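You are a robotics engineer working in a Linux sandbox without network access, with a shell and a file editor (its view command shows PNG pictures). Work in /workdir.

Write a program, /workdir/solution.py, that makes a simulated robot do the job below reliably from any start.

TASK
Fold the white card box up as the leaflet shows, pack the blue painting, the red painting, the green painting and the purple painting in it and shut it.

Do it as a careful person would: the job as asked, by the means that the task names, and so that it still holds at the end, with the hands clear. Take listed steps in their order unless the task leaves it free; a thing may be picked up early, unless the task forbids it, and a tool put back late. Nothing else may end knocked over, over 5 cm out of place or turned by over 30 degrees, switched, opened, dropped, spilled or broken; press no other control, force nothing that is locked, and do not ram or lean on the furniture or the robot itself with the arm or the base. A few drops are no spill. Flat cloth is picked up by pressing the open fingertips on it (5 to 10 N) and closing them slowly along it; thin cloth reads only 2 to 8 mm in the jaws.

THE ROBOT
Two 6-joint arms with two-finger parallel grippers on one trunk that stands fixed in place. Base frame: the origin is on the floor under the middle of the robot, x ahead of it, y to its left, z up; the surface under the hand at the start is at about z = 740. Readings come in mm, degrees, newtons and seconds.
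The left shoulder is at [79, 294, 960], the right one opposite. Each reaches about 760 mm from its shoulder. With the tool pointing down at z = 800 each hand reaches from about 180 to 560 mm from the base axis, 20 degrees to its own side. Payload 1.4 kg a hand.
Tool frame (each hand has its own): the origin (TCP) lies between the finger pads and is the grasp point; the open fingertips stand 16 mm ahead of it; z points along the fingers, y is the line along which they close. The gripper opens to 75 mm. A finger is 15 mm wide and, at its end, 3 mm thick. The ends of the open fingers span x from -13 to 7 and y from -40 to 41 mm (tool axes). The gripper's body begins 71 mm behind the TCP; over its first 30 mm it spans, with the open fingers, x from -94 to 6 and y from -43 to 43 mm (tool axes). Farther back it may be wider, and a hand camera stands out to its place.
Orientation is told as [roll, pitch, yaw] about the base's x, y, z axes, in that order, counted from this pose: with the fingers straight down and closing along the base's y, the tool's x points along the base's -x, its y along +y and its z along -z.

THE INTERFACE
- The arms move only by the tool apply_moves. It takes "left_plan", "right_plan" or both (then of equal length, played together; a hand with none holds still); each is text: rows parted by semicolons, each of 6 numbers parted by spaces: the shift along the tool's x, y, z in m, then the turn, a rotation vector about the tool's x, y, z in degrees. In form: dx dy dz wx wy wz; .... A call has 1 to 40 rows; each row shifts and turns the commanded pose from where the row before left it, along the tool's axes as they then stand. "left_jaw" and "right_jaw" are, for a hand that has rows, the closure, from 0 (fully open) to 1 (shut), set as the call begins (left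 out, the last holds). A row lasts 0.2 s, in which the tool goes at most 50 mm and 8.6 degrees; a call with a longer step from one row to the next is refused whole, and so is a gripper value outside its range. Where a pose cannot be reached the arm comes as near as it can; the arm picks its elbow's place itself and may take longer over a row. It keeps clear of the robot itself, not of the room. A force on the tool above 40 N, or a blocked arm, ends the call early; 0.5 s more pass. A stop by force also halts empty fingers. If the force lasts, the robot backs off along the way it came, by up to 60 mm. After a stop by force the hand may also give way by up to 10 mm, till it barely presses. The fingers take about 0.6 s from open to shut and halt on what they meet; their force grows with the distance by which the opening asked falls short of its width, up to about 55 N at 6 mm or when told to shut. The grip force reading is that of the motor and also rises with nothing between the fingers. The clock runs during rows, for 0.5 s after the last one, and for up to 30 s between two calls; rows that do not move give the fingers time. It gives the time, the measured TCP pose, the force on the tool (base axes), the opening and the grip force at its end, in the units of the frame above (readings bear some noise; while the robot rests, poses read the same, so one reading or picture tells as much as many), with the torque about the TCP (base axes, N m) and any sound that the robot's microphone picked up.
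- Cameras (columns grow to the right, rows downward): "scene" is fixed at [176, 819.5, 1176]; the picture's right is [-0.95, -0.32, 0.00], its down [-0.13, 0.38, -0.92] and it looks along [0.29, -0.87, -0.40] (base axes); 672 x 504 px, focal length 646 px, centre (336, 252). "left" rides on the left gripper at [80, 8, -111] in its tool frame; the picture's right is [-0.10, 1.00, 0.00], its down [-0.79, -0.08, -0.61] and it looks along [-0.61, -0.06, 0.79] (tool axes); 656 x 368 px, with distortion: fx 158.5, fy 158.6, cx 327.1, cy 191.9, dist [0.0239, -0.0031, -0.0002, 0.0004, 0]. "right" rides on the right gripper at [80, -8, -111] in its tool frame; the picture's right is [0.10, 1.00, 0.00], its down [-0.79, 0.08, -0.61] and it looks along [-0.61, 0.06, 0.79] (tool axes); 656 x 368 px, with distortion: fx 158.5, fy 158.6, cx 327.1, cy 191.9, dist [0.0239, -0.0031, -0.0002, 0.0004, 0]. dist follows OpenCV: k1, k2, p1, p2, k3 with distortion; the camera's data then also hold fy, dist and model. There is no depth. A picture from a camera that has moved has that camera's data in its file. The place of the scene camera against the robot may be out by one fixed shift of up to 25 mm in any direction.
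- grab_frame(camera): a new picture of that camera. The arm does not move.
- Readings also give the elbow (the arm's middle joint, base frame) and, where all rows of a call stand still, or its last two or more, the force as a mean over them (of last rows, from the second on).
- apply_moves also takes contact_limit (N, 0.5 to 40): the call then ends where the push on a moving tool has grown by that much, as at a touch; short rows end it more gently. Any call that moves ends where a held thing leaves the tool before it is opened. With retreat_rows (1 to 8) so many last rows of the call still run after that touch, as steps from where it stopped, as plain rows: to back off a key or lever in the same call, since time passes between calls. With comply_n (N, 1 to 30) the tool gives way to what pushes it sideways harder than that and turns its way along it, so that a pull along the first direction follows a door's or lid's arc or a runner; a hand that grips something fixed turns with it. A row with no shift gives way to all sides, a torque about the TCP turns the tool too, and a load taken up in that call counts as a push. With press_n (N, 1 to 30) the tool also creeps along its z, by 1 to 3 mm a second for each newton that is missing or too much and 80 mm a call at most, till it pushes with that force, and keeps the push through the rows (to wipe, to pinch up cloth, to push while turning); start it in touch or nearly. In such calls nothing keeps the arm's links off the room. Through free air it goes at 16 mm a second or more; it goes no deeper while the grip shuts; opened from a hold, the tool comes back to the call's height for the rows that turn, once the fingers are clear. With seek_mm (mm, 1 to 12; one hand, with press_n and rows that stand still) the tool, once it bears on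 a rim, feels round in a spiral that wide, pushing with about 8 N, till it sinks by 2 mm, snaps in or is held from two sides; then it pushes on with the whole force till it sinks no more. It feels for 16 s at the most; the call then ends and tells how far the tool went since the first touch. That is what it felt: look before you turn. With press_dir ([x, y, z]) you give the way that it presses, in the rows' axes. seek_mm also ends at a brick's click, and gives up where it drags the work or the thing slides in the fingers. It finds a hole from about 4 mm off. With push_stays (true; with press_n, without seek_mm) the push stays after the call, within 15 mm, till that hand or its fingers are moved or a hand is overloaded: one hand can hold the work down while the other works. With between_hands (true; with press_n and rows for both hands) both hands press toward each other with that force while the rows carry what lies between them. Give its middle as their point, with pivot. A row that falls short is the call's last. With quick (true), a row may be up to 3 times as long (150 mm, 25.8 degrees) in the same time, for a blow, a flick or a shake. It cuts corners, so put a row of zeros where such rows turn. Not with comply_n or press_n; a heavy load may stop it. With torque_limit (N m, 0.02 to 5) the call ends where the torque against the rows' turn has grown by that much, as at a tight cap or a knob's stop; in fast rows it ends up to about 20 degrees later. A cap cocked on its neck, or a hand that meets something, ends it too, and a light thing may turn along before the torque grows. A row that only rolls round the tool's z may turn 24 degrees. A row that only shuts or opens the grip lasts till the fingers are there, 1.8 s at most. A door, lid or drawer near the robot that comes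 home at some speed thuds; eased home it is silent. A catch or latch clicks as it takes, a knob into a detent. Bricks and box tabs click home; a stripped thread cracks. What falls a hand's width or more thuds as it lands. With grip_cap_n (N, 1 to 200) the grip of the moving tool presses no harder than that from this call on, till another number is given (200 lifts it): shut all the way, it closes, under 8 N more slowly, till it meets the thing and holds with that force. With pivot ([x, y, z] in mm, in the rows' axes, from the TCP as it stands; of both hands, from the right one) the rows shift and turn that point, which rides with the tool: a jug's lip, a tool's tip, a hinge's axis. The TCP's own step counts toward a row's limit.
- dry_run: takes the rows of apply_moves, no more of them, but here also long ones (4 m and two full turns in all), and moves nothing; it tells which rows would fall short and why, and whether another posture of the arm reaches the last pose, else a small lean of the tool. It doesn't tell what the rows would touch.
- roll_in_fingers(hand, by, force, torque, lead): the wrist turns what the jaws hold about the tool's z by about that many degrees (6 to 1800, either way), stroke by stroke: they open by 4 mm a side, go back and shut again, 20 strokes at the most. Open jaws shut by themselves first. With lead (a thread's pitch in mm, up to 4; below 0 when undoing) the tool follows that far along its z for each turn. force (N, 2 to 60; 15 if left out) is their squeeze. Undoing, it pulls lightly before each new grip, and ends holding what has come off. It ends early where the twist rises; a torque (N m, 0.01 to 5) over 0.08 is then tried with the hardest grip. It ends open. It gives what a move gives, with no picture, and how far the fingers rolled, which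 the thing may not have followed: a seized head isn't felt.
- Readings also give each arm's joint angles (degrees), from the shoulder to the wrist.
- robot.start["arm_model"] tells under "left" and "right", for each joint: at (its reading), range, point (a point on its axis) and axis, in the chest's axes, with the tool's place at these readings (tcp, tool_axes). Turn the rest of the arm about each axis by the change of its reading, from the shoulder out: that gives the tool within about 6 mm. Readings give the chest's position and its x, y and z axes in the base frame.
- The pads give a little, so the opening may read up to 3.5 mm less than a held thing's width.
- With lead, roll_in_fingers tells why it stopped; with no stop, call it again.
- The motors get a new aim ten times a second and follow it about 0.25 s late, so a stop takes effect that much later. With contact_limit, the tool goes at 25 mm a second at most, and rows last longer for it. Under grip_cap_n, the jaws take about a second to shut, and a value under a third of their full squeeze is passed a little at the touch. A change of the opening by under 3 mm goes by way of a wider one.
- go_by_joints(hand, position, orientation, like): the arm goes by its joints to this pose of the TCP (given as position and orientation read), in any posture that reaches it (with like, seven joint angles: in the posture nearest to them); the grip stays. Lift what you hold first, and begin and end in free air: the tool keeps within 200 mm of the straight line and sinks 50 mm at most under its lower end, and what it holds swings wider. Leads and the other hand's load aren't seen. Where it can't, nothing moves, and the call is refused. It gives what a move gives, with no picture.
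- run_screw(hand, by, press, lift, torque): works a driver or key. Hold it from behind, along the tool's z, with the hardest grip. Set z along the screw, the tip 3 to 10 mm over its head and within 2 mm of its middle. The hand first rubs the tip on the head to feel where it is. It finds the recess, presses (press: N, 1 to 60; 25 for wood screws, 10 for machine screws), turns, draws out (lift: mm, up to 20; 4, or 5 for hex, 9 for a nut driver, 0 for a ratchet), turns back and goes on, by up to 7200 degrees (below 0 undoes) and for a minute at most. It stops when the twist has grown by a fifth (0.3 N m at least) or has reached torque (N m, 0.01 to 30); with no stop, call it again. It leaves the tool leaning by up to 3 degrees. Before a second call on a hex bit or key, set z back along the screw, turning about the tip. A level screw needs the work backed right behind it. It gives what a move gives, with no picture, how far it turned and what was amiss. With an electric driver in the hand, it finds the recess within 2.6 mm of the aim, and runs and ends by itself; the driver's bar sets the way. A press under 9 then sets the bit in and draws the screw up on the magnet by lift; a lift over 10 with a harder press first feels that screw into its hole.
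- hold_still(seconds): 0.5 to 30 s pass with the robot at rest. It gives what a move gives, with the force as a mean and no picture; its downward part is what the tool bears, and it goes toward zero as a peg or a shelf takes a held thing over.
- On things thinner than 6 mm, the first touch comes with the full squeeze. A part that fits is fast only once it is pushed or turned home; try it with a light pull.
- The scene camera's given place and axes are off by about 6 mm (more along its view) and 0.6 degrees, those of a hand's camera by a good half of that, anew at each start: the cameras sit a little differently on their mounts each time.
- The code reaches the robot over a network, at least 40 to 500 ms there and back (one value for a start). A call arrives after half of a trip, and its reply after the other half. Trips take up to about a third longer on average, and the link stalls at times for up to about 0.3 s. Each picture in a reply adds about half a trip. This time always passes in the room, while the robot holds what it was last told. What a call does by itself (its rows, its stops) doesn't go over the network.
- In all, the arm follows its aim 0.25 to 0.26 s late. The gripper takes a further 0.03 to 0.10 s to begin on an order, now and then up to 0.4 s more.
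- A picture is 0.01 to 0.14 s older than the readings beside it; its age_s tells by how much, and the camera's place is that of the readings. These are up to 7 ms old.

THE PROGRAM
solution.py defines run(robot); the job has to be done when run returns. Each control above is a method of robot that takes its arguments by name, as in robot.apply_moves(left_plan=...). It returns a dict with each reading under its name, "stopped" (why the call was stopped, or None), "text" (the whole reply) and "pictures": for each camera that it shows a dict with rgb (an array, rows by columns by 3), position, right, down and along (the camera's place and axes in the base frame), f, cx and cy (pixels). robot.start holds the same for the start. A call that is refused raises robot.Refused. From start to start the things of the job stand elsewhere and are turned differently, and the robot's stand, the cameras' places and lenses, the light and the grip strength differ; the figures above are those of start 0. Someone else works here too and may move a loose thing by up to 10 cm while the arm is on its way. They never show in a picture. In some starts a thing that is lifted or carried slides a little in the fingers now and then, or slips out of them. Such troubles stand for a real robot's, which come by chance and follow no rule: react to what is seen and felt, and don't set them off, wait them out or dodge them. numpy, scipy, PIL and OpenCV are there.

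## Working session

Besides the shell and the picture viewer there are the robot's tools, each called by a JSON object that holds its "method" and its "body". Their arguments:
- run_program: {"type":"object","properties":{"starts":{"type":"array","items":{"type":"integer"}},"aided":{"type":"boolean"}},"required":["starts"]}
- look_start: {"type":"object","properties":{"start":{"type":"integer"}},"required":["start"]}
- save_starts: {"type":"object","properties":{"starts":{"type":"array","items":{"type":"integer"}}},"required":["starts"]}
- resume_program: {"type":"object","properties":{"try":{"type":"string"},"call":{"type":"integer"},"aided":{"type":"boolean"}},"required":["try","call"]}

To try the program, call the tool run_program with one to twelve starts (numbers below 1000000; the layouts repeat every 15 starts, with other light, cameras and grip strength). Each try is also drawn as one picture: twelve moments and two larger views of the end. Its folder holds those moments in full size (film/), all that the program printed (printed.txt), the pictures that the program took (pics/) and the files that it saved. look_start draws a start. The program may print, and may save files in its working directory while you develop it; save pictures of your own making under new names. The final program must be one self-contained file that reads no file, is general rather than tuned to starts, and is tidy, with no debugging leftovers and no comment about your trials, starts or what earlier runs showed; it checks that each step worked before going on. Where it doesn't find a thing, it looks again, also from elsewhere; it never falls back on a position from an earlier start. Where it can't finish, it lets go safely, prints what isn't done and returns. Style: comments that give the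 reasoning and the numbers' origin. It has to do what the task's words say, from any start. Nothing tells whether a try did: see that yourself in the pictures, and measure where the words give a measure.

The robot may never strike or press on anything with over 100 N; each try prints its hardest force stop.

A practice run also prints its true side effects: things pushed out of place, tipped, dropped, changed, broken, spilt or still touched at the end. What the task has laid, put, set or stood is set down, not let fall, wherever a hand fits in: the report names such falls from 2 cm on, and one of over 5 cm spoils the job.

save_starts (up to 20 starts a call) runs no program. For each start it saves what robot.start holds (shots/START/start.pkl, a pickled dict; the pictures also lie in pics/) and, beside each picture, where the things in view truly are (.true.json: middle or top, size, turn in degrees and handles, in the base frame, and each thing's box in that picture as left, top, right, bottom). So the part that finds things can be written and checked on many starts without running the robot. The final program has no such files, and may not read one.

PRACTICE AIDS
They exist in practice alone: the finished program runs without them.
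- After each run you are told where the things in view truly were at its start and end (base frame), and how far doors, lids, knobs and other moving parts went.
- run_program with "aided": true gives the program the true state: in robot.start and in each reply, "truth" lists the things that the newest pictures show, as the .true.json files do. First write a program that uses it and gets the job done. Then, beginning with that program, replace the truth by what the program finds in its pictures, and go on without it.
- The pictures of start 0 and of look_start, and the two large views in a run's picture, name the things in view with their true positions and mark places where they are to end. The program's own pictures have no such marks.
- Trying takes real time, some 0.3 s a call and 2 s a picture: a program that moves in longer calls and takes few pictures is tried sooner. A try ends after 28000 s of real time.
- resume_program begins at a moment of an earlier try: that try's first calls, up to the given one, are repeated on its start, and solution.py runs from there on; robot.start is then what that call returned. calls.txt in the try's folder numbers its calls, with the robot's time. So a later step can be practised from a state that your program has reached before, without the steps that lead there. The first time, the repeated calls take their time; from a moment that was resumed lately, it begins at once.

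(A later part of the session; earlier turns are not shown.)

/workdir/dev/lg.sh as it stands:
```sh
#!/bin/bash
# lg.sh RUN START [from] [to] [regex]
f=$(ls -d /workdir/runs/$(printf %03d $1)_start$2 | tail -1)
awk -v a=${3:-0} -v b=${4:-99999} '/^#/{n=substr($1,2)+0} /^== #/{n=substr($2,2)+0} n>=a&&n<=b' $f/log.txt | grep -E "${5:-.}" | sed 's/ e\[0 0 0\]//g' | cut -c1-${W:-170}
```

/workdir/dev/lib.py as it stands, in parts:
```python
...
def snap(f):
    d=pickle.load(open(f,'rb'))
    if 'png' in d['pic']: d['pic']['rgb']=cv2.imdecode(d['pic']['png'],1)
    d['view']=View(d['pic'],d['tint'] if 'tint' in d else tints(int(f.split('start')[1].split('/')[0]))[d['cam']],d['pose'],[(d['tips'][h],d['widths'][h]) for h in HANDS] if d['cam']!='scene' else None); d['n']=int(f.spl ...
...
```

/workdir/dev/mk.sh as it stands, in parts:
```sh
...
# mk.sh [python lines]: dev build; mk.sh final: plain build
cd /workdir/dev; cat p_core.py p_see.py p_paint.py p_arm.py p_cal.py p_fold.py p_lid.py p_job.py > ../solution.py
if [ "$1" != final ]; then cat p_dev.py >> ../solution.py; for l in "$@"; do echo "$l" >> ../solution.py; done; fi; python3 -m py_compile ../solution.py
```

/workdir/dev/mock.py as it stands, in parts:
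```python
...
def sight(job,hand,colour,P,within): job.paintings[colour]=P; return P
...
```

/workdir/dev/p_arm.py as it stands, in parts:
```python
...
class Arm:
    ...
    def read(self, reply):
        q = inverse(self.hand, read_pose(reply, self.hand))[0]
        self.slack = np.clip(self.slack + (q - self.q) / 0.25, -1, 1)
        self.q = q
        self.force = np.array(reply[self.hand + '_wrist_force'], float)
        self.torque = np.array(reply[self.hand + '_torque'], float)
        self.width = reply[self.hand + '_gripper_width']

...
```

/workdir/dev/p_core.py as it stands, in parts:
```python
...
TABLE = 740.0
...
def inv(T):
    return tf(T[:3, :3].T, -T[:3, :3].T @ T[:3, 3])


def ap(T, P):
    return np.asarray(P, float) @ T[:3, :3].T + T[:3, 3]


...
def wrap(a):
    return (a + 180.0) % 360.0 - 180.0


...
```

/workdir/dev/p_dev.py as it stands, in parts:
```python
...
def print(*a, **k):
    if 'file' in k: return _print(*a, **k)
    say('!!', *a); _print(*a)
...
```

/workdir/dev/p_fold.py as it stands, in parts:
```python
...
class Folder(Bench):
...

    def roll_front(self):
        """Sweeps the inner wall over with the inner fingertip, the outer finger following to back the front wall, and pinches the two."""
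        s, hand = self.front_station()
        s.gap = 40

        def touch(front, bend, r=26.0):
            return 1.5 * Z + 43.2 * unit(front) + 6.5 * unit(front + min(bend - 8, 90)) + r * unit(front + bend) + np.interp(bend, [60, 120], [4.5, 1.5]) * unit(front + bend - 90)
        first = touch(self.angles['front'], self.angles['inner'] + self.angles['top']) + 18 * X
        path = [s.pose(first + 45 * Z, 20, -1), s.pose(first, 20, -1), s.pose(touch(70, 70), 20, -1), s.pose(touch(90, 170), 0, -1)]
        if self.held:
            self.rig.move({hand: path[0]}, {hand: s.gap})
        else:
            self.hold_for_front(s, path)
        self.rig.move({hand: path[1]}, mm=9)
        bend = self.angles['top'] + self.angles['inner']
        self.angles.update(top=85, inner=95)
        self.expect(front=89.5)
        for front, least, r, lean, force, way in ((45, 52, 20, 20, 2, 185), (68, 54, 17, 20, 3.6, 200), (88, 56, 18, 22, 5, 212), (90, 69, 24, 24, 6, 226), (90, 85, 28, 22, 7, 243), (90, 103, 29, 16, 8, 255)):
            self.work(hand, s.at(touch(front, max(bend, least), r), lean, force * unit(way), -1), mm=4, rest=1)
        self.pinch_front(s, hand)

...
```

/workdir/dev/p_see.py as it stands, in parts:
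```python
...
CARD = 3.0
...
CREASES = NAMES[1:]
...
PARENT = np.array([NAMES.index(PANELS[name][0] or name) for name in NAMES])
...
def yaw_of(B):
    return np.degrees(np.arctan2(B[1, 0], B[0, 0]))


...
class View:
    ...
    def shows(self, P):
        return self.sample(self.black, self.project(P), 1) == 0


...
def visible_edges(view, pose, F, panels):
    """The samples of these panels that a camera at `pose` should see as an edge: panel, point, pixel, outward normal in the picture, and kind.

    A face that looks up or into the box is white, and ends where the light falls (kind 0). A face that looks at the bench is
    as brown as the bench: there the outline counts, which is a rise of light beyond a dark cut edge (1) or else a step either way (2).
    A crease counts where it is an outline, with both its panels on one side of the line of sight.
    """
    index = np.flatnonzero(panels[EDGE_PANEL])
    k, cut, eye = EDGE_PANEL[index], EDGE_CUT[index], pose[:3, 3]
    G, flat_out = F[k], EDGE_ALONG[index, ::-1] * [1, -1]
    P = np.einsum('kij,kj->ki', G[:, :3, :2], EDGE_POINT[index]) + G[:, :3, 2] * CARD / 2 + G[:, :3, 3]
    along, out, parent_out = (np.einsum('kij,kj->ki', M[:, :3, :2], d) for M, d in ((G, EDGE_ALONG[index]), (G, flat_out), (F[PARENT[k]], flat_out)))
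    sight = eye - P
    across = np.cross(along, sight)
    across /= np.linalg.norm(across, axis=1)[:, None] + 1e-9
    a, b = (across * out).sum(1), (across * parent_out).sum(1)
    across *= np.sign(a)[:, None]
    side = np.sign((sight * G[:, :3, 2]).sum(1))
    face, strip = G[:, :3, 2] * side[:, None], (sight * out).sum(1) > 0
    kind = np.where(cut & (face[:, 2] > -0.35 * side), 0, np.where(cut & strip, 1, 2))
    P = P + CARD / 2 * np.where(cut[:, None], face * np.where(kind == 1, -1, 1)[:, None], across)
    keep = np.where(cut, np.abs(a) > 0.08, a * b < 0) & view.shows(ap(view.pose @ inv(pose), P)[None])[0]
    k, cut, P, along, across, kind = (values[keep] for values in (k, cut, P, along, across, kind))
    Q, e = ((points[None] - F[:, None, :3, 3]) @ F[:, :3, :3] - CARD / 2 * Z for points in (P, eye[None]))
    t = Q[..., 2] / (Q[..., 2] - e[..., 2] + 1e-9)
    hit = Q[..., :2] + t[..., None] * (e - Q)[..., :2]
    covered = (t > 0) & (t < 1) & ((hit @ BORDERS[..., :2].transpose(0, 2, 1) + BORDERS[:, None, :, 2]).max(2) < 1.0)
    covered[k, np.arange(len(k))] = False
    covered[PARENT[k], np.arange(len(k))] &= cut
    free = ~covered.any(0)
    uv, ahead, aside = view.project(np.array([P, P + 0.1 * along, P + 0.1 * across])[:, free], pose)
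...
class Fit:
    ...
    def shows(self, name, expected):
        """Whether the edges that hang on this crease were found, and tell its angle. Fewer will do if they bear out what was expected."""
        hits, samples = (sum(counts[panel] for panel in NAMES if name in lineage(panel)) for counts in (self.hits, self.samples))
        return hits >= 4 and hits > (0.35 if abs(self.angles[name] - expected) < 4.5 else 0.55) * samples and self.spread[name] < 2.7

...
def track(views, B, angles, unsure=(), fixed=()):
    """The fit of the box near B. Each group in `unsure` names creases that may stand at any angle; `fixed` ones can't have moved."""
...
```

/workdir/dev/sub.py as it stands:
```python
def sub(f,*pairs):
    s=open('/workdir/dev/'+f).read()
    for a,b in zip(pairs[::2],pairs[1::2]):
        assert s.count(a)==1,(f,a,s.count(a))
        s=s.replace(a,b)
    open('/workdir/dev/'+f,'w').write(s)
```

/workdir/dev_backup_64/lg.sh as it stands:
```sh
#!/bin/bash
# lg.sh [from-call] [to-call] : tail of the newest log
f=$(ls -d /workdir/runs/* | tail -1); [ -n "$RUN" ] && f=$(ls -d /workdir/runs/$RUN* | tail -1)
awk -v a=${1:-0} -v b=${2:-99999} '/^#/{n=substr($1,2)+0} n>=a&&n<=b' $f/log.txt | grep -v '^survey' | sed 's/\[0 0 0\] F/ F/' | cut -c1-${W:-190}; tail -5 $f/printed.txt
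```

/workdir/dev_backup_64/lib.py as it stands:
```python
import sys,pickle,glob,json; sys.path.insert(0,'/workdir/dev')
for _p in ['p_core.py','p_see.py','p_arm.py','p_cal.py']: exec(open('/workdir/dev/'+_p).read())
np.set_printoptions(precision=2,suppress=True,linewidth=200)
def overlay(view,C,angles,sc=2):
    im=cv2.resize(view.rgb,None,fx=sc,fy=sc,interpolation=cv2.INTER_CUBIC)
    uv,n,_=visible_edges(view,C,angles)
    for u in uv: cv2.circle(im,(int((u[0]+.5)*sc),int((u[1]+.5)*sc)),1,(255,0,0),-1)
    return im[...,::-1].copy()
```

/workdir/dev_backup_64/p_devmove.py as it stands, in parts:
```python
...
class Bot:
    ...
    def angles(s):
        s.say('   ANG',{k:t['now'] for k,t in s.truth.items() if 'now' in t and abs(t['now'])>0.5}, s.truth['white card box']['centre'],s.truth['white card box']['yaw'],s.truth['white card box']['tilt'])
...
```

View /tmp/a.png

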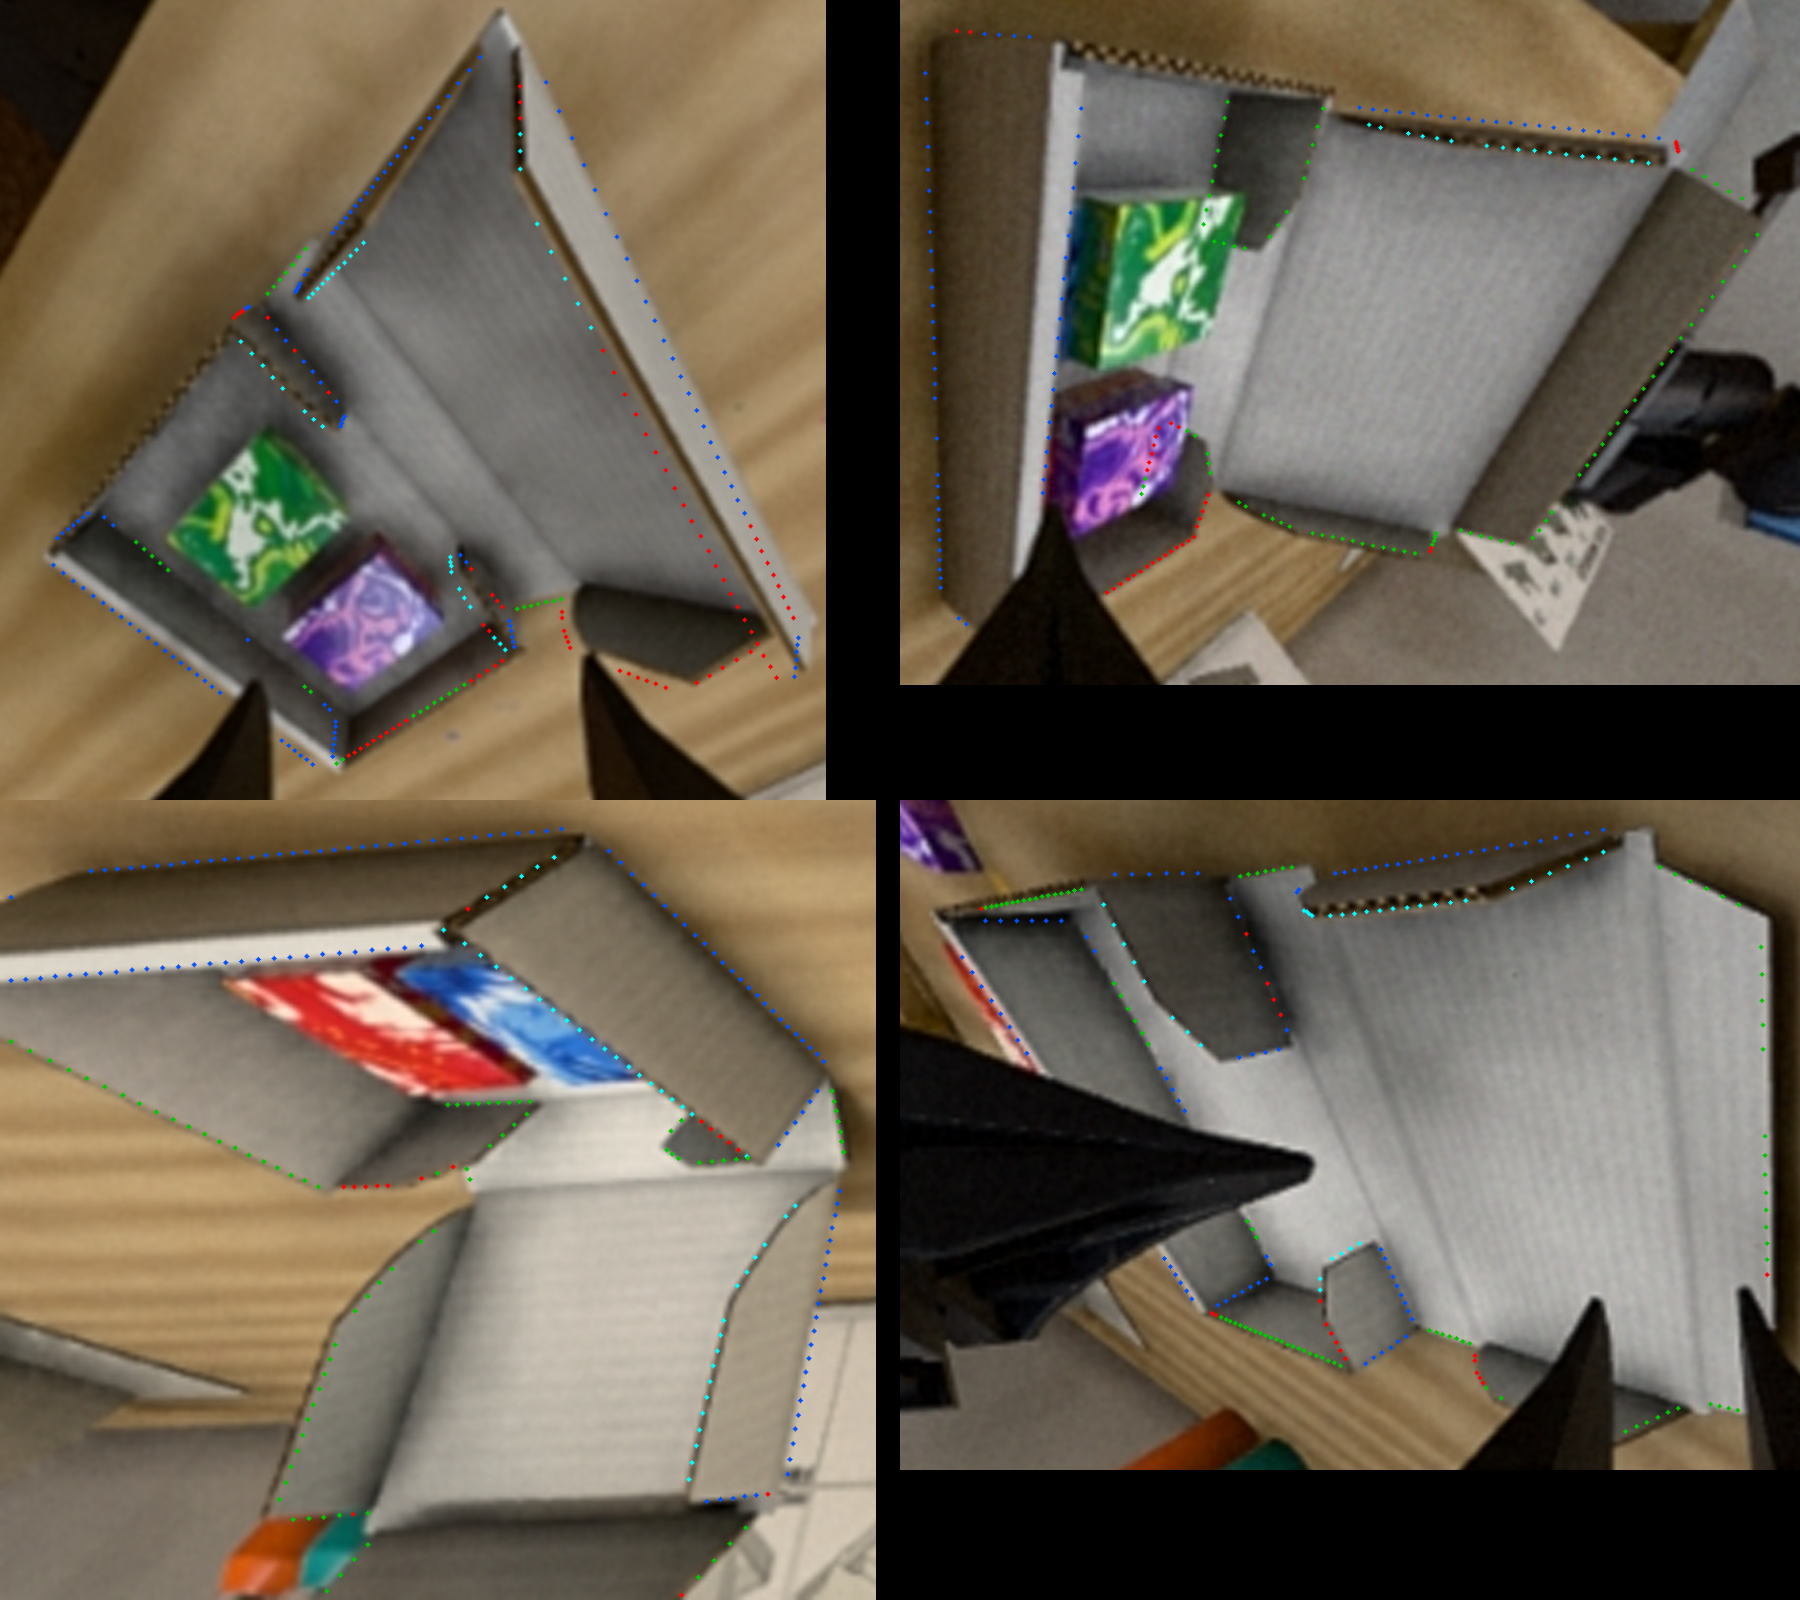

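```bash
cd /workdir/dev; cp -r /workdir/dev /workdir/dev_backup_70; cat sub.py; cat > t_look.py <<'EOF'
from lib import *
import re
# replays looks with the true angles as the expectation; prints share and pose error by stage
run=int(sys.argv[1]); every=int(sys.argv[2]); rows=[]
for D in sorted(glob.glob('/workdir/runs/%03d_*'%run)):
    log=open(D+'/log.txt').read(); errs=[]
    cs=[int(c) for c in re.findall(r'#(\d+) LOOK',log)]
    for i,c in enumerate(cs):
        try: ds=[snap(D+'/snap_%03d.pkl'%k) for k in (c-1,c)] if (i%every==0 or i>len(cs)-25) else None
        except Exception: continue
        if not ds: continue
        d=ds[1]; a=d['ang']; b=d['truth']['white card box']
        stage=0 if a['front']<85 or a['inner']<90 else 1 if a['back']<20 else 2 if a['lid']<80 else 3
        if stage<2 and i%every: continue
        if np.linalg.norm(d['B'][:2,3]-b['centre'][:2])>25: continue
        hid=('front','top','inner','sideR','sideL','earR','earL') if stage else ()
        f=track([x['view'] for x in ds],d['B'],a,(),hid)
        e=np.r_[f.B[:2,3]-b['centre'][:2],wrap(yaw_of(f.B)-b['yaw'])]
        ae=[abs(f.angles[n]-a[n]) for n in CREASES if f.shows(n,a[n])]
        errs.append((stage,f.share,f.found,f.doubt,*e,max(ae,default=0)))
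    errs=np.array(errs); errs[:,4:7]-=np.median(errs[errs[:,0]==0][:,4:7],0); rows+=list(errs)
rows=np.array(rows)
for s in range(4):
    r=rows[rows[:,0]==s]; e=np.linalg.norm(r[:,4:6],axis=1)
    print(s,len(r),'share',np.round(np.percentile(r[:,1],[0,10,50])*100),'found',np.percentile(r[:,2],[0,10,50]),'pos',np.percentile(e,[50,90,100]),'yaw',np.percentile(np.abs(r[:,6]),[50,90,100]),'ang',np.percentile(r[:,7],[50,90,100]))
EOF
time python3 t_look.py 70 6
```

```text
def sub(f,*pairs):
    s=open('/workdir/dev/'+f).read()
    for a,b in zip(pairs[::2],pairs[1::2]):
        assert s.count(a)==1,(f,a,s.count(a))
        s=s.replace(a,b)
    open('/workdir/dev/'+f,'w').write(s)Traceback (most recent call last):
  File "/workdir/dev/t_look.py", line 19, in <module>
    ae=[abs(f.angles[n]-a[n]) for n in CREASES if f.shows(n,a[n])]
                                                            ~^^^
KeyError: 'flap'

real	0m3.539s
user	0m3.600s
sys	0m0.092s
```

```bash
cd /workdir/dev; sed -i "s/d=ds\[1\]; a=d\['ang'\];/d=ds[1]; a={**dict.fromkeys(CREASES,0.0),**d['ang']};/" t_look.py; time python3 t_look.py 70 6
```

```text
0 87 share [72. 82. 87.] found [161.  268.6 362. ] pos [0.8 1.4 2.1] yaw [0.2 0.5 0.6] ang [1.5 2.2 3. ]
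1 24 share [69. 70. 78.] found [171.  180.3 308. ] pos [1.2 2.8 3.2] yaw [0.2 0.5 0.7] ang [1.3 2.4 2.7]
2 99 share [45. 57. 68.] found [ 91.  153.8 238. ] pos [ 1.2  3.2 16.4] yaw [0.2 0.6 1. ] ang [1.8 2.9 5.2]
3 16 share [62. 65. 70.] found [203.  218.5 248. ] pos [3.5 7.  8.8] yaw [0.3 0.6 0.6] ang [2.6 4.2 4.7]
real	2m53.070s
user	2m52.129s
sys	0m0.815s
```

```bash
cd /workdir/dev; python3 - <<'EOF'
from sub import sub
sub('p_see.py',
"""    A crease counts where it is an outline, with both its panels on one side of the line of sight.
""","""    A crease counts where it is an outline, with both its panels on one side of the line of sight and neither seen nearly edge on,
    and as a ridge between a lit level face and an upright one.
""",
"""    P = P + CARD / 2 * np.where(cut[:, None], face * np.where(kind == 1, -1, 1)[:, None], across)
    keep = np.where(cut, np.abs(a) > 0.08, a * b < 0) & view.shows(ap(view.pose @ inv(pose), P)[None])[0]
""","""    ridge = ~cut & (a * b > 0) & (side < 0) & (np.abs(G[:, 2, 2] - F[PARENT[k], 2, 2]) > 0.6) & (np.minimum(G[:, 2, 2], F[PARENT[k], 2, 2]) < -0.6)
    corner = np.where(ridge[:, None], 0.85 * (G[:, :3, 2] + F[PARENT[k], :3, 2]), across)
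    P = P + CARD / 2 * np.where(cut[:, None], face * np.where(kind == 1, -1, 1)[:, None], corner * np.where(ridge, -1, 1)[:, None])
    keep = np.where(cut, np.abs(a) > 0.08, ((a * b < 0) | ridge) & (np.maximum(np.abs(a), np.abs(b)) > 0.2) & (np.abs(a) > 0.22 * (G[:, 2, 3] < TABLE + 80)))
    keep &= view.shows(ap(view.pose @ inv(pose), P)[None])[0]
""")
EOF
grep -n "P = P + CARD" -A4 p_see.py | head; python3 - <<'EOF'
import sys; sys.path.insert(0,'/workdir/dev')
from sub import sub
sub('p_see.py',"((a * b < 0) | ridge) & (np.maximum(np.abs(a), np.abs(b)) > 0.2) & (np.abs(a) > 0.22 * (G[:, 2, 3] < TABLE + 80)))","((a * b < 0) | ridge) & (np.abs(a) > 0.25 * (P[:, 2] < TABLE + 6)))")
EOF
sed -i 's/if stage<2 and i%every: continue/if stage<1 or (stage<2 and i%every): stage or errs or errs.append((0,1,1,1,*(d["B"][:2,3]-b["centre"][:2]),wrap(yaw_of(d["B"])-b["yaw"]),0)); continue/' t_look.py; time python3 t_look.py 70 6
```

```text
208:    P = P + CARD / 2 * np.where(cut[:, None], face * np.where(kind == 1, -1, 1)[:, None], corner * np.where(ridge, -1, 1)[:, None])
209-    keep = np.where(cut, np.abs(a) > 0.08, ((a * b < 0) | ridge) & (np.maximum(np.abs(a), np.abs(b)) > 0.2) & (np.abs(a) > 0.22 * (G[:, 2, 3] < TABLE + 80)))
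210-    keep &= view.shows(ap(view.pose @ inv(pose), P)[None])[0]
211-    k, cut, P, along, across, kind = (values[keep] for values in (k, cut, P, along, across, kind))
212-    Q, e = ((points[None] - F[:, None, :3, 3]) @ F[:, :3, :3] - CARD / 2 * Z for points in (P, eye[None]))
0 12 share [100. 100. 100.] found [1. 1. 1.] pos [0. 0. 0.] yaw [0. 0. 0.] ang [0. 0. 0.]
1 24 share [67. 70. 78.] found [169.  177.2 303.5] pos [1.6 3.3 4.1] yaw [0.3 0.6 0.9] ang [1.4 2.2 2.7]
2 99 share [50. 64. 75.] found [148.  189.2 256. ] pos [1.4 2.8 4.2] yaw [0.3 0.7 1. ] ang [1.6 2.4 4. ]
3 16 share [64. 67. 71.] found [255.  276.  325.5] pos [0.7 1.1 2.6] yaw [0.4 0.6 0.8] ang [1.1 2.3 3.1]
real	2m23.372s
user	2m22.621s
sys	0m0.820s
```

```bash
cd /workdir/dev; cat folds.py; python3 folds.py 70 side | cut -c1-200; python3 folds.py 70 wing | cut -c1-200; python3 folds.py 70 flap | cut -c1-200
```

```text
import re,glob,sys,numpy as np
for d in sorted(glob.glob('/workdir/runs/%03d_start*'%int(sys.argv[1]))):
    cur=None
    for l in open(d+'/log.txt'):
        if l.startswith('=='):
            if cur: print(d.split('_')[-1][5:],cur,n0,' '.join(seq))
            m=re.search(r'fold:(%s\w*)'%sys.argv[2],l); cur=m and m.group(1); seq=[]; n0=l.split()[1]
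        elif cur:
            m=re.search(cur+r'\??=(-?\d+)(\(\d+\))?',l); t=re.search(r' t([2-9]|\d\d)\)',l)
            if m: seq.append(('|' if 'LOOK' in l else '')+m.group(1)+('t'+t.group(1) if t else ''))
            if l.startswith('!!'): seq.append('!!')
0 sideR #125 9 33 37 57 55t3 64 68 82 93 113 134 138 141 142 80 |78
0 sideL #151 29 28 38 57 66 71 79t3 104 57 |56
0 sideL #174 91 110 128 136 138 76 |76
1 sideR #126 34 55 57 66 76 96 118 135 138 140 142 80 |79
1 sideL #150 10 34 49 54 65 66t3 76t5 80t4 116 61 59 |61
1 sideL #172 93 112 129 135 136 138 139 79 |78
10 sideR #125 28 27 63 58 67 75t2 90 116 134 136 139 78 |76
10 sideL #149 10 32 49 57 59 69 87 103 120 135 137 139 140 141 82 |80
11 sideR #161 28 59 58 66 76 99 120 135 138 140 142 80 |79
11 sideL #186 10 35 36 56 54t3 63 66 73 85 101t2 125 136 138 141 78 |77
12 sideR #128 23 21 57 66 78 101 121 135 137 139 77 |75
12 sideR #152 112 134 136 138 140 81 |79
12 sideL #168 12 37 52 60 69 87 107 126 136 138 140 77 |76
12 sideL #191 111 133 137 139 140 81 |79
14 sideR #122 25 94 82 89 106 127 137 138 140 79 |78
14 sideL #146 9 33 42 57 55t2 64 69 82 95 56 !!
14 sideL #169 91 110 130 136 138 140 141 142 82 |82
2 sideR #133 27 58 57t2 67 79 98 115 135 137 138 140 141 142 82 |81
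2 sideL #160 10 30 43 57 66 75 91 114 132 136 138 140 79 |77
3 sideR #116 38 54 64 68 79 117 59 56 |55
3 sideR #137 95 109 125 135 138 139 141 142 83 |82
3 sideL #158 10 33 52 58 67 75 98 119 135 138 140 143 82 |81
4 sideR #126 27 55 59 69 83 111 57 55 |53
4 sideR #146 94 108 121 135 136 137 138 140 141 142 84 |82
4 sideL #169 12 35 52 57 67 77 51 |51
4 sideL #190 84 103 121 135 137 77 |76
5 sideR #142 26 41 59 57 66 74t3 90 116 134 136 139 141 142 81 |80
5 sideL #168 12 32 47 50 54 60 69 89 109 129 136 138 141 78 |77
7 sideR #126 31 53 56t2 67 73 105 53 |51
7 sideR #147 94 108 126 136 137 138 140 142 84 |83
7 sideL #170 12 34 54 55 66 72t2 91t3 107 126 136 137 138 78 |77
8 sideR #121 24 27 44 54 57 66 80 97 113 128 135 138 75 |74
8 sideR #146 109 132 136 138 140 142 82 |81
8 sideL #163 11 31 44 57 56t2 65 70 87 113 129 136 138 140 79 |78
10 wingR #388 36 57 59 66t2 70 94t2 56 |56
10 wingR #410 96 110 125 141 158 172 98 |98
10 wingL #428 8 28 26 38 77 69 74 82 94 110 126 143 165 172 97 |97
11 wingR #423 43 57 58 66t2 70 95t2 117 132 156 172 97 |97
11 wingL #447 8 40 57 59 67 73 92 113 133 155 172 97 |95
12 wingR #408 23 55 59 67t2 74 91 115 131 154 167 172 96 |96
12 wingL #431 13 34 56 58 64t3 68t2 72 83 116 62 |55 |66 |60
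12 wingL #464 101 109 120 132 148 163 172 97 |97
14 wingR #407 33 37 58 66 70 89 98 105 134 67 64 |64
14 wingR #432 105 128 152 172 98 |97
14 wingL #448 9 32 57 58 65t2 69 80 92 101 115 128 144 158 172 97 |97
3 wingR #393 55 60 72 88 106 125 141 156 172 98 |98
3 wingL #416 8 |8
3 wingR #474 99 81 78 |79
3 wingR #489 98 73 78 |79
4 wingR #474 20 54 59 68 72t2 82 59 56 |56
4 wingR #495 93 112 128 153 168 172 98 |97
4 wingL #512 12 34 56 59 68 71t2 80 100 126 63 61 |60
4 wingL #535 100 119 140 160 172 99 |97
5 wingR #446 46 58 59 66t2 69 73 88 100 128 63 |62
5 wingR #470 100 116 135 157 170 172 97 |96
5 wingL #487 10 34 58 59 67t2 72 112 58 |58
5 wingL #509 95 107 117 131 144 162 172 102 |101
7 wingR #425 46 56 58 66 69 94t2 54 |53
7 wingR #447 94 109 126 153 164 172 99 |99
7 wingL #465 8 |10
7 wingL #485 11 32 57 64t3 70 78 101t2 83 62 58 |58
7 wingL #508 102 106 117 133 151 172 98 |97
8 wingR #393 36 58 66 72 88 100 119 136 157 167 172 97 |96
8 wingL #418 11 37 57 58 65t2 70 91 100 110 122 131 144 164 168 172 99 |98
10 flap #480 19 43 52 58 69 76 89 92 98 52 |50
11 flap #497 19 52 47 58 60 69 80 95 48 |45
12 flap #510 20 46 49 57 68 74 86 54 48 |49
14 flap #502 12 31 35 38 36 38 39 18 |19
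14 flap #531 20 48 52 59 69 76 95 47 |46
4 flap #578 20 50 49 58 60 69 76 92 94 113 50 |47
5 flap #558 20 48 55 61 69 77 91 115 51 |48
8 flap #472 16 50 47 58 60 68 81 88 90 102 52 |52
```

```bash
cd /workdir/dev; W=150 ./lg.sh 70 0 120 175
```

```text
#120 crack:sideL r[70 1 124] e[-6 1 -2] F[8 -1 2] w46 sideR=26 sideL=29 back=8 box(405 14 787 y-119 t29)
#121 crack:sideL r[122 1 53] e[-1 2 1] F[-1 1 0] w45 sideR=11 sideL=3 front=1 back=0 box(399 4 746 y-119 t3)
#122 crack:sideL l[-108 -2 19] e[1 -2 -5] F[0 0 -1] w0 sideL=7 box(399 4 742 y-119 t0)
#123 crack:sideL l[-109 -1 73] e[0 -1 -2] F[0 1 -2] w0 
#125 LOOK 426 0.97 d0.8 0.1s move 1.3 err [-6.4 6.1] 0.1
== #125 t197 cpu16 fold:sideR
 hold left [-48 0 6] axis [5. 0. -9.] x [7. -7. 3.] walls 50 hardest 28 room 38
#126 fold:sideR r[132 0 56] e[1 0 -2] F[0 0 1] w30 l[-49 1 67] e[0 1 0] F[0 0 0] w0 
#128 LOOK 410 0.97 d0.8 0.1s move 1.3 err [-6. 5.] 0.1
#129 fold:sideR l[-48 0 10] e[0 1 1] F[0 0 0] w0 
#130 fold:sideR l[-47 0 4] e[1 1 -2] F[-1 2 22] w0 
#131 fold:sideR r[131 0 12] e[1 0 -1] F[0 0 0] w30 
#132 fold:sideR r[132 -1 10] e[2 0 1] F[2 1 6] w30 
#133 fold:sideR r[117 3 10] e[-2 3 1] F[6 -1 1] w30 sideR=9
#134 fold:sideR r[112 2 26] e[-5 3 7] F[8 -1 -3] w31 sideR=33
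#135 fold:sideR r[105 0 20] e[8 1 -1] F[8 -1 1] w31 sideR=37
#136 fold:sideR r[91 0 24] e[-1 1 4] F[9 -1 1] w31 sideR=57
#137 fold:sideR r[90 1 35] e[-5 3 -1] F[2 0 -5] w30 sideR=55 box(399 4 746 y-119 t3)
#138 fold:sideR r[86 1 35] e[1 0 -3] F[5 0 -2] w31 sideR=64
#139 fold:sideR r[85 1 33] e[9 1 -6] F[6 -2 -4] w31 sideR=68
#140 fold:sideR r[81 0 35] e[4 1 -4] F[5 0 -6] w31 sideR=82
#141 fold:sideR r[76 0 36] e[6 1 -4] F[7 -1 -3] w31 sideR=93
#142 fold:sideR r[66 0 36] e[0 1 -2] F[5 -1 -1] w31 sideR=113 box(399 5 741 y-120 t0)
#143 fold:sideR r[49 0 37] e[-6 1 4] F[5 0 2] w30 sideR=134
#144 fold:sideR r[46 1 35] e[-3 1 8] F[3 -1 6] w30 sideR=138 earR=-7 heelR=-7
#145 fold:sideR r[45 1 34] e[-4 2 8] F[2 -1 9] w30 sideR=141 earR=-13 heelR=-13
#146 fold:sideR r[43 1 34] e[-5 2 7] F[1 -1 10] w30 sideR=142 earR=-17 heelR=-17
#147 fold:sideR r[102 -1 74] e[0 0 -1] F[-1 0 -1] w30 sideR=80 earR=-4 heelR=-4
#148 fold:sideR l[-49 0 24] e[0 1 -1] F[-1 3 -2] w0 
#149 fold:sideR l[-49 -3 73] e[0 -2 -3] F[-1 2 -2] w0 
#151 LOOK 399 0.94 d0.8 0.2s move 2.6 err [-6.3 6.1] 0.9 sideR=78(80)
== #151 t236 cpu17 fold:sideL
 hold right [48 0 4] axis [-2. 2. -10.] x [-3. -9. -1.] walls 9 hardest 27 room 30
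#152 fold:sideL l[-128 1 60] e[3 1 2] F[1 -2 0] w30 r[48 3 65] e[-1 2 0] F[0 1 0] w0 
#154 LOOK 344 0.90 d0.8 0.1s move 1.5 err [-5.1 6.4] 1.0
#155 fold:sideL r[48 -1 7] e[-1 0 0] F[1 -1 1] w0 
#156 fold:sideL r[50 -2 4] e[2 -1 0] F[2 0 25] w0 
#157 fold:sideL l[-128 0 15] e[3 1 2] F[0 1 0] w30 
#158 fold:sideL l[-128 -1 8] e[3 0 -1] F[0 1 4] w30 
#159 fold:sideL l[-117 -1 9] e[2 0 0] F[-5 1 1] w30 
#160 fold:sideL l[-112 0 24] e[5 0 5] F[-7 2 -1] w30 sideL=29
#161 fold:sideL l[-109 0 21] e[-10 1 -1] F[-9 2 0] w31 sideL=28
#162 fold:sideL l[-102 0 21] e[-6 1 0] F[-10 1 1] w31 sideL=38
#163 fold:sideL l[-86 0 22] e[3 0 2] F[-9 2 0] w31 sideL=57
#164 fold:sideL l[-88 -2 25] e[5 -1 -11] F[-2 1 -6] w30 
#165 fold:sideL l[-84 -2 25] e[2 -1 -14] F[-4 2 -5] w30 sideL=66
#166 fold:sideL l[-81 -2 29] e[-5 -1 -10] F[-6 2 -6] w31 sideL=71 box(399 5 744 y-120 t1)
#167 fold:sideL l[-78 -1 36] e[-7 -1 -3] F[-6 2 -6] w31 sideL=79 box(399 5 746 y-120 t3)
#168 fold:sideL l[-67 1 42] e[0 2 4] F[-5 4 -1] w30 sideL=104 box(398 4 741 y-120 t0)
#169 fold:sideL l[-31 -4 39] e[25 -3 4] F[0 1 1] w30 sideL=57
#170 fold:sideL l[-98 -4 70] e[0 -3 -5] F[0 0 0] w30 
#171 fold:sideL r[51 -1 21] e[1 0 -2] F[0 0 -1] w0 
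#172 fold:sideL r[51 -2 73] e[2 -1 -2] F[1 0 0] w0 
#174 LOOK 319 0.87 d0.8 0.2s move 1.7 err [-6.7 6.6] 1.0 sideL=56(57)
== #174 t271 cpu19 fold:sideL
 hold right [48 0 4] axis [-2. 2. -10.] x [-3. -9. -1.] walls 9 hardest 27 room 30
#175 fold:sideL l[-111 -1 73] e[0 -1 0] F[0 1 1] w30 r[48 0 64] F[0 0 0] w0 
```

```bash
cd /workdir/dev; grep -n "== .*\(roll\|recover\)" /workdir/runs/070_start{0,1,4,7,10}/log.txt | cut -d/ -f4- | sed 's/log.txt:[0-9]*://' | tr '\n' ';'; echo; W=190 ./lg.sh 70 0 398 430 | sed 's/roll_front //'
```

```text
070_start0/== #382 t652 cpu47 crease_roll;070_start0/== #398 t686 cpu50 roll_front;070_start0/== #408 t706 cpu50 recover;070_start0/== #444 t779 cpu57 recover;070_start1/== #342 t664 cpu50 crease_roll;070_start1/== #358 t700 cpu53 roll_front;070_start1/== #368 t721 cpu53 recover;070_start1/== #400 t775 cpu61 recover;070_start4/== #325 t718 cpu44 crease_roll;070_start4/== #341 t757 cpu48 roll_front;070_start4/== #351 t784 cpu48 recover;070_start4/== #392 t881 cpu58 roll_front;070_start7/== #311 t686 cpu41 crease_roll;070_start7/== #327 t727 cpu44 roll_front;070_start7/== #543 t1228 cpu74 recover;070_start10/== #291 t623 cpu39 crease_roll;070_start10/== #307 t663 cpu42 roll_front;070_start10/== #631 t1380 cpu95 recover;
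#398 LOOK 393 0.86 d0.7 0.8s move 0.8 err [-5.3 5.3] 0.8 front=14(14) top=46(44)
== #398 t686 cpu50 roll_front
#399 r[-7 -169 76] e[1 0 0] F[-1 0 0] w40 
#400 r[-8 -172 30] e[0 -3 0] F[0 0 1] w40 
#401 r[-10 -118 53] e[-2 5 1] F[1 -1 0] w40 top=56 front=42
#402 r[-10 -90 56] e[-1 6 -1] F[-1 -2 0] w40 inner=3 top=64 front=63
#403 r[-9 -66 55] e[-1 7 -1] F[-2 -3 1] w40 earL=96 earR=92 front=82
#404 r[-9 -55 50] e[-1 5 -2] F[1 -3 3] w40 earL=109 earR=104 sideL=79 inner=4 front=91
#405 r[-9 -52 45] e[-1 1 0] F[-2 -3 6] w40 earL=112 earR=107 sideL=82 inner=10 top=68 front=92
#406 r[-9 -52 44] e[-1 0 9] F[-1 -4 10] w40 sideL=84 inner=14 top=69
#407 r[-9 -51 43] e[-1 3 18] F[-1 -4 15] w32 sideR=90 earR=111 sideL=90 inner=13 top=82
#408 r[-8 -55 47] e[1 6 25] F[0 -2 18] w0 earL=108 sideR=88 earR=105 sideL=88 inner=7 box(393 -54 741 y5 t0)
!! Trying again, as the inner wall slipped out of the fingers.
== #408 t706 cpu50 recover
#409 recover l[-39 54 9] e[2 0 4] F[-1 0 -1] w14 r[-7 -56 50] e[1 -1 4] F[0 0 2] w14 earL=96 sideR=85 earR=93 sideL=84 inner=11 top=75 front=84 heelL=88
#410 recover l[-19 76 65] e[-1 0 -2] F[0 0 -1] w14 r[-9 -60 114] e[-1 -2 -3] F[0 0 -1] w14 earL=84 sideR=80 earR=85 sideL=77 inner=8 top=46 front=51 box(389 -24 741 y4 t0)
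#412 LOOK 390 0.79 d0.9 1.1s move 32.0 err [-5.2 5.1] 0.8 front?=53(51) top?=86(46) inner?=96(8)
#413 recover r[-47 -136 112] e[-2 -2 -3] F[1 1 0] w75 
#414 recover l[-2 59 113] e[-1 1 -2] F[-1 -1 -1] w75 
#416 LOOK 328 0.74 d0.9 0.1s move 0.1 err [-5.1 5.1] 0.8 front?=51(51) top?=85(46) inner?=95(8)
#417 recover l[-62 405 182] e[-2 0 2] F[2 -1 0] w75 
#418 recover r[44 -151 117] e[-1 0 2] F[-2 0 -1] w75 
#419 recover l[69 71 116] e[-1 -1 1] F[-2 1 0] w75 
#421 LOOK 260 0.66 d1.0 0.9s move 2.0 err [-4.9 3.1] 0.8 front?=111(51) top?=85(46) inner?=96(8)
#422 recover l[-59 407 184] e[2 1 4] F[1 1 0] w75 
#423 recover r[-83 -157 114] e[-2 1 -1] F[2 0 0] w75 
#424 recover l[-64 102 115] e[-6 0 -1] F[-2 0 0] w75 
#426 LOOK 330 0.71 d1.1 0.1s move 3.6 err [-6.2 6.1] 0.9 front?=57(51) top?=85(46) inner?=96(8)
#428 PAINT blue 0.79 [296 360 740] 0 err [-13. 7.] 0
#428 PAINT blue 0.77 [301 363 740] 0 err [-8. 10.] 0
#428 PAINT purple 0.51 [432 -355 740] 2 err [-8. 11.] 3
#428 PAINT purple 0.80 [442 -360 740] -2 err [2. 6.] -1
#428 PAINT green 0.73 [407 359 740] 0 err [-12. 6.] 1
#428 PAINT red 0.42 [328 -355 740] 0 err [-2. 11.] 1
#428 PAINT red 0.62 [331 -361 740] 0 err [1. 5.] 1
== DONE lock_front #428
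== #428 t745 cpu53 carry:310,0,-90
#429 carry:310,0, r[-96 -2 69] e[-4 -1 0] F[0 0 0] w36 l[-59 405 181] e[-1 1 1] F[1 0 0] w75 
```

```bash
cd /workdir/dev; W=170 ./lg.sh 70 10 335 362 | sed 's/roll_front //' | grep -A30 "== .*roll_front"
```

```text
(no output)
```

```bash
cd /workdir/dev; W=170 ./lg.sh 70 10 308 326 | sed 's/roll_front //'; echo; W=170 ./lg.sh 70 7 331 346 | sed 's/roll_front //'; echo; W=170 ./lg.sh 70 1 361 368 | sed 's/roll_front //'
```

```text
#308 r[-7 -169 76] e[1 0 -1] F[-2 1 1] w40 
#309 r[-8 -169 32] F[0 0 0] w40 
#310 r[-9 -117 52] e[-1 5 1] F[0 -2 0] w40 front=41 top=57
#311 r[-8 -89 58] e[0 8 1] F[-1 -2 0] w40 front=64 top=61 inner=3
#312 r[-7 -65 56] e[1 8 0] F[-1 -2 1] w40 earR=90 earL=87 front=80 top=63
#313 r[-6 -55 50] e[2 6 -2] F[-1 -2 3] w40 earR=102 sideR=80 earL=98 front=88 top=65 inner=5
#314 r[-7 -49 44] e[1 4 -1] F[0 -3 6] w40 earR=108 sideR=83 earL=103 front=92 top=68 sideL=84 inner=12
#315 r[-7 -49 35] e[1 4 1] F[-2 -3 8] w40 sideR=90 top=82 sideL=89 inner=15
#316 r[-7 -50 37] e[1 4 12] F[-2 -6 13] w32 earR=103 sideR=92 earL=100 top=89 sideL=91 inner=17
#317 r[-6 -60 36] e[2 1 14] F[1 -2 13] w11 earR=90 sideR=90 earL=90 front=89 top=96 sideL=90 inner=61
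#318 r[-6 -53 1] e[1 4 -4] F[0 -2 6] w29 front=88 top=93 inner=58
#319 r[-7 -62 3] e[2 2 -3] F[4 2 -3] w8 sideR=88 front=90 top=71 sideL=88 inner=110
#320 r[-6 -64 10] e[2 2 -4] F[4 3 -7] w10 back=3 box(393 -51 745 y5 t3)
#321 r[-5 -63 2] e[2 3 -2] F[1 0 18] w9 top=78 inner=102 back=0 box(393 -51 741 y5 t0)
#322 r[-7 -64 9] e[1 2 -5] F[0 2 -6] w10 back=3 box(393 -51 745 y5 t3)
#323 r[-5 -63 2] e[3 3 -2] F[1 0 20] w9 top=81 inner=100 back=0 box(393 -51 741 y5 t0)
 TEXT #323 ['heard: click, click']
#324 r[-8 -64 58] e[0 0 -1] F[0 -1 -1] w22 inner=99
#325 r[-9 -61 44] e[-1 0 -3] F[1 0 26] w4 
#326 r[-8 -61 73] e[0 0 -2] F[-1 -1 0] w4 

#331 r[-8 -90 57] e[0 6 -1] F[-1 -2 -1] w39 inner=3 top=62 front=64
#332 r[-8 -66 55] e[0 7 -1] F[-2 -2 2] w39 earR=88 inner=4 top=66 front=79 earL=90
#333 r[-7 -55 49] e[1 5 -4] F[0 -2 3] w39 earR=93 inner=5 top=70 front=86 earL=102 sideL=81
#334 r[-8 -50 44] e[1 4 -1] F[0 -2 6] w40 sideR=85 earR=100 inner=9 top=70 front=91 earL=109 sideL=83
#335 r[-8 -50 34] e[0 3 -1] F[-1 -1 8] w40 sideR=89 inner=13 top=85 sideL=91
#336 r[-8 -51 37] e[0 4 12] F[-2 -4 13] w33 sideR=90 earR=99 inner=17 top=87 earL=106 sideL=92
#337 r[-7 -60 36] e[2 1 15] F[2 -2 15] w11 sideR=89 earR=90 inner=76 top=84 earL=91 sideL=89
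#338 r[-9 -55 2] e[-2 3 -4] F[0 0 3] w29 inner=68 top=83 front=88 earL=89
#339 r[-9 -63 2] e[0 1 -3] F[3 1 -1] w9 inner=110 top=70 front=90
#340 r[-9 -65 7] e[-1 1 -7] F[1 2 -6] w9 inner=111 top=69 back=2 box(393 -49 744 y5 t2)
#341 r[-8 -64 2] e[0 2 -2] F[1 1 18] w9 inner=110 top=70 back=1 box(393 -49 741 y5 t0)
#342 r[-9 -65 6] e[-1 1 -7] F[0 2 -8] w9 back=2 box(393 -49 743 y5 t2)
#343 r[-8 -64 2] e[0 1 -2] F[1 1 19] w9 back=0 box(393 -49 741 y5 t0)
#344 r[-9 -66 7] e[-1 0 -7] F[0 1 -6] w9 back=2 box(393 -49 744 y5 t2)
#345 r[-8 -64 2] e[0 1 -2] F[1 1 19] w9 back=0 box(393 -49 741 y5 t0)
#346 r[-9 -65 6] e[-1 1 -7] F[2 1 -6] w9 back=2 box(393 -49 743 y5 t2)

#361 r[-9 -117 53] e[-1 5 1] F[2 -2 -1] w40 top=55 front=43
#362 r[-6 -89 57] e[2 7 0] F[0 -2 0] w40 inner=3 top=61 front=65
#363 r[-6 -64 56] e[2 8 0] F[1 -2 1] w40 earL=91 inner=4 top=62 front=81 earR=89
#364 r[-5 -53 50] e[3 7 -2] F[0 -2 2] w40 earL=104 sideL=81 top=64 front=90 sideR=82 earR=102
#365 r[-6 -50 45] e[2 4 1] F[-2 -3 5] w40 earL=107 inner=12 sideL=83 top=65 front=92 sideR=83 earR=105
#366 r[-6 -50 43] e[2 3 8] F[-2 -3 9] w40 inner=21 sideL=84
#367 r[-6 -50 43] e[2 4 18] F[-1 -6 15] w32 earL=106 sideL=88 top=76 sideR=88
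#368 r[-5 -61 48] F[3 0 4] w0 earL=88 inner=17 sideL=84 top=72 front=79 sideR=84 earR=88 box(382 -50 741 y5 t0)
 TEXT #368 ['stopped in row 3 (right hand): the force on the tool passed its limit at 40 N (the readings are from after the stop); the commanded pose is now the measured 
!! Trying again, as stopped in row 3 (right hand): the force on the tool passed its limit at 40 N (the readings are from after the stop); the commanded pose is now the me
== #368 t721 cpu53 recover
```

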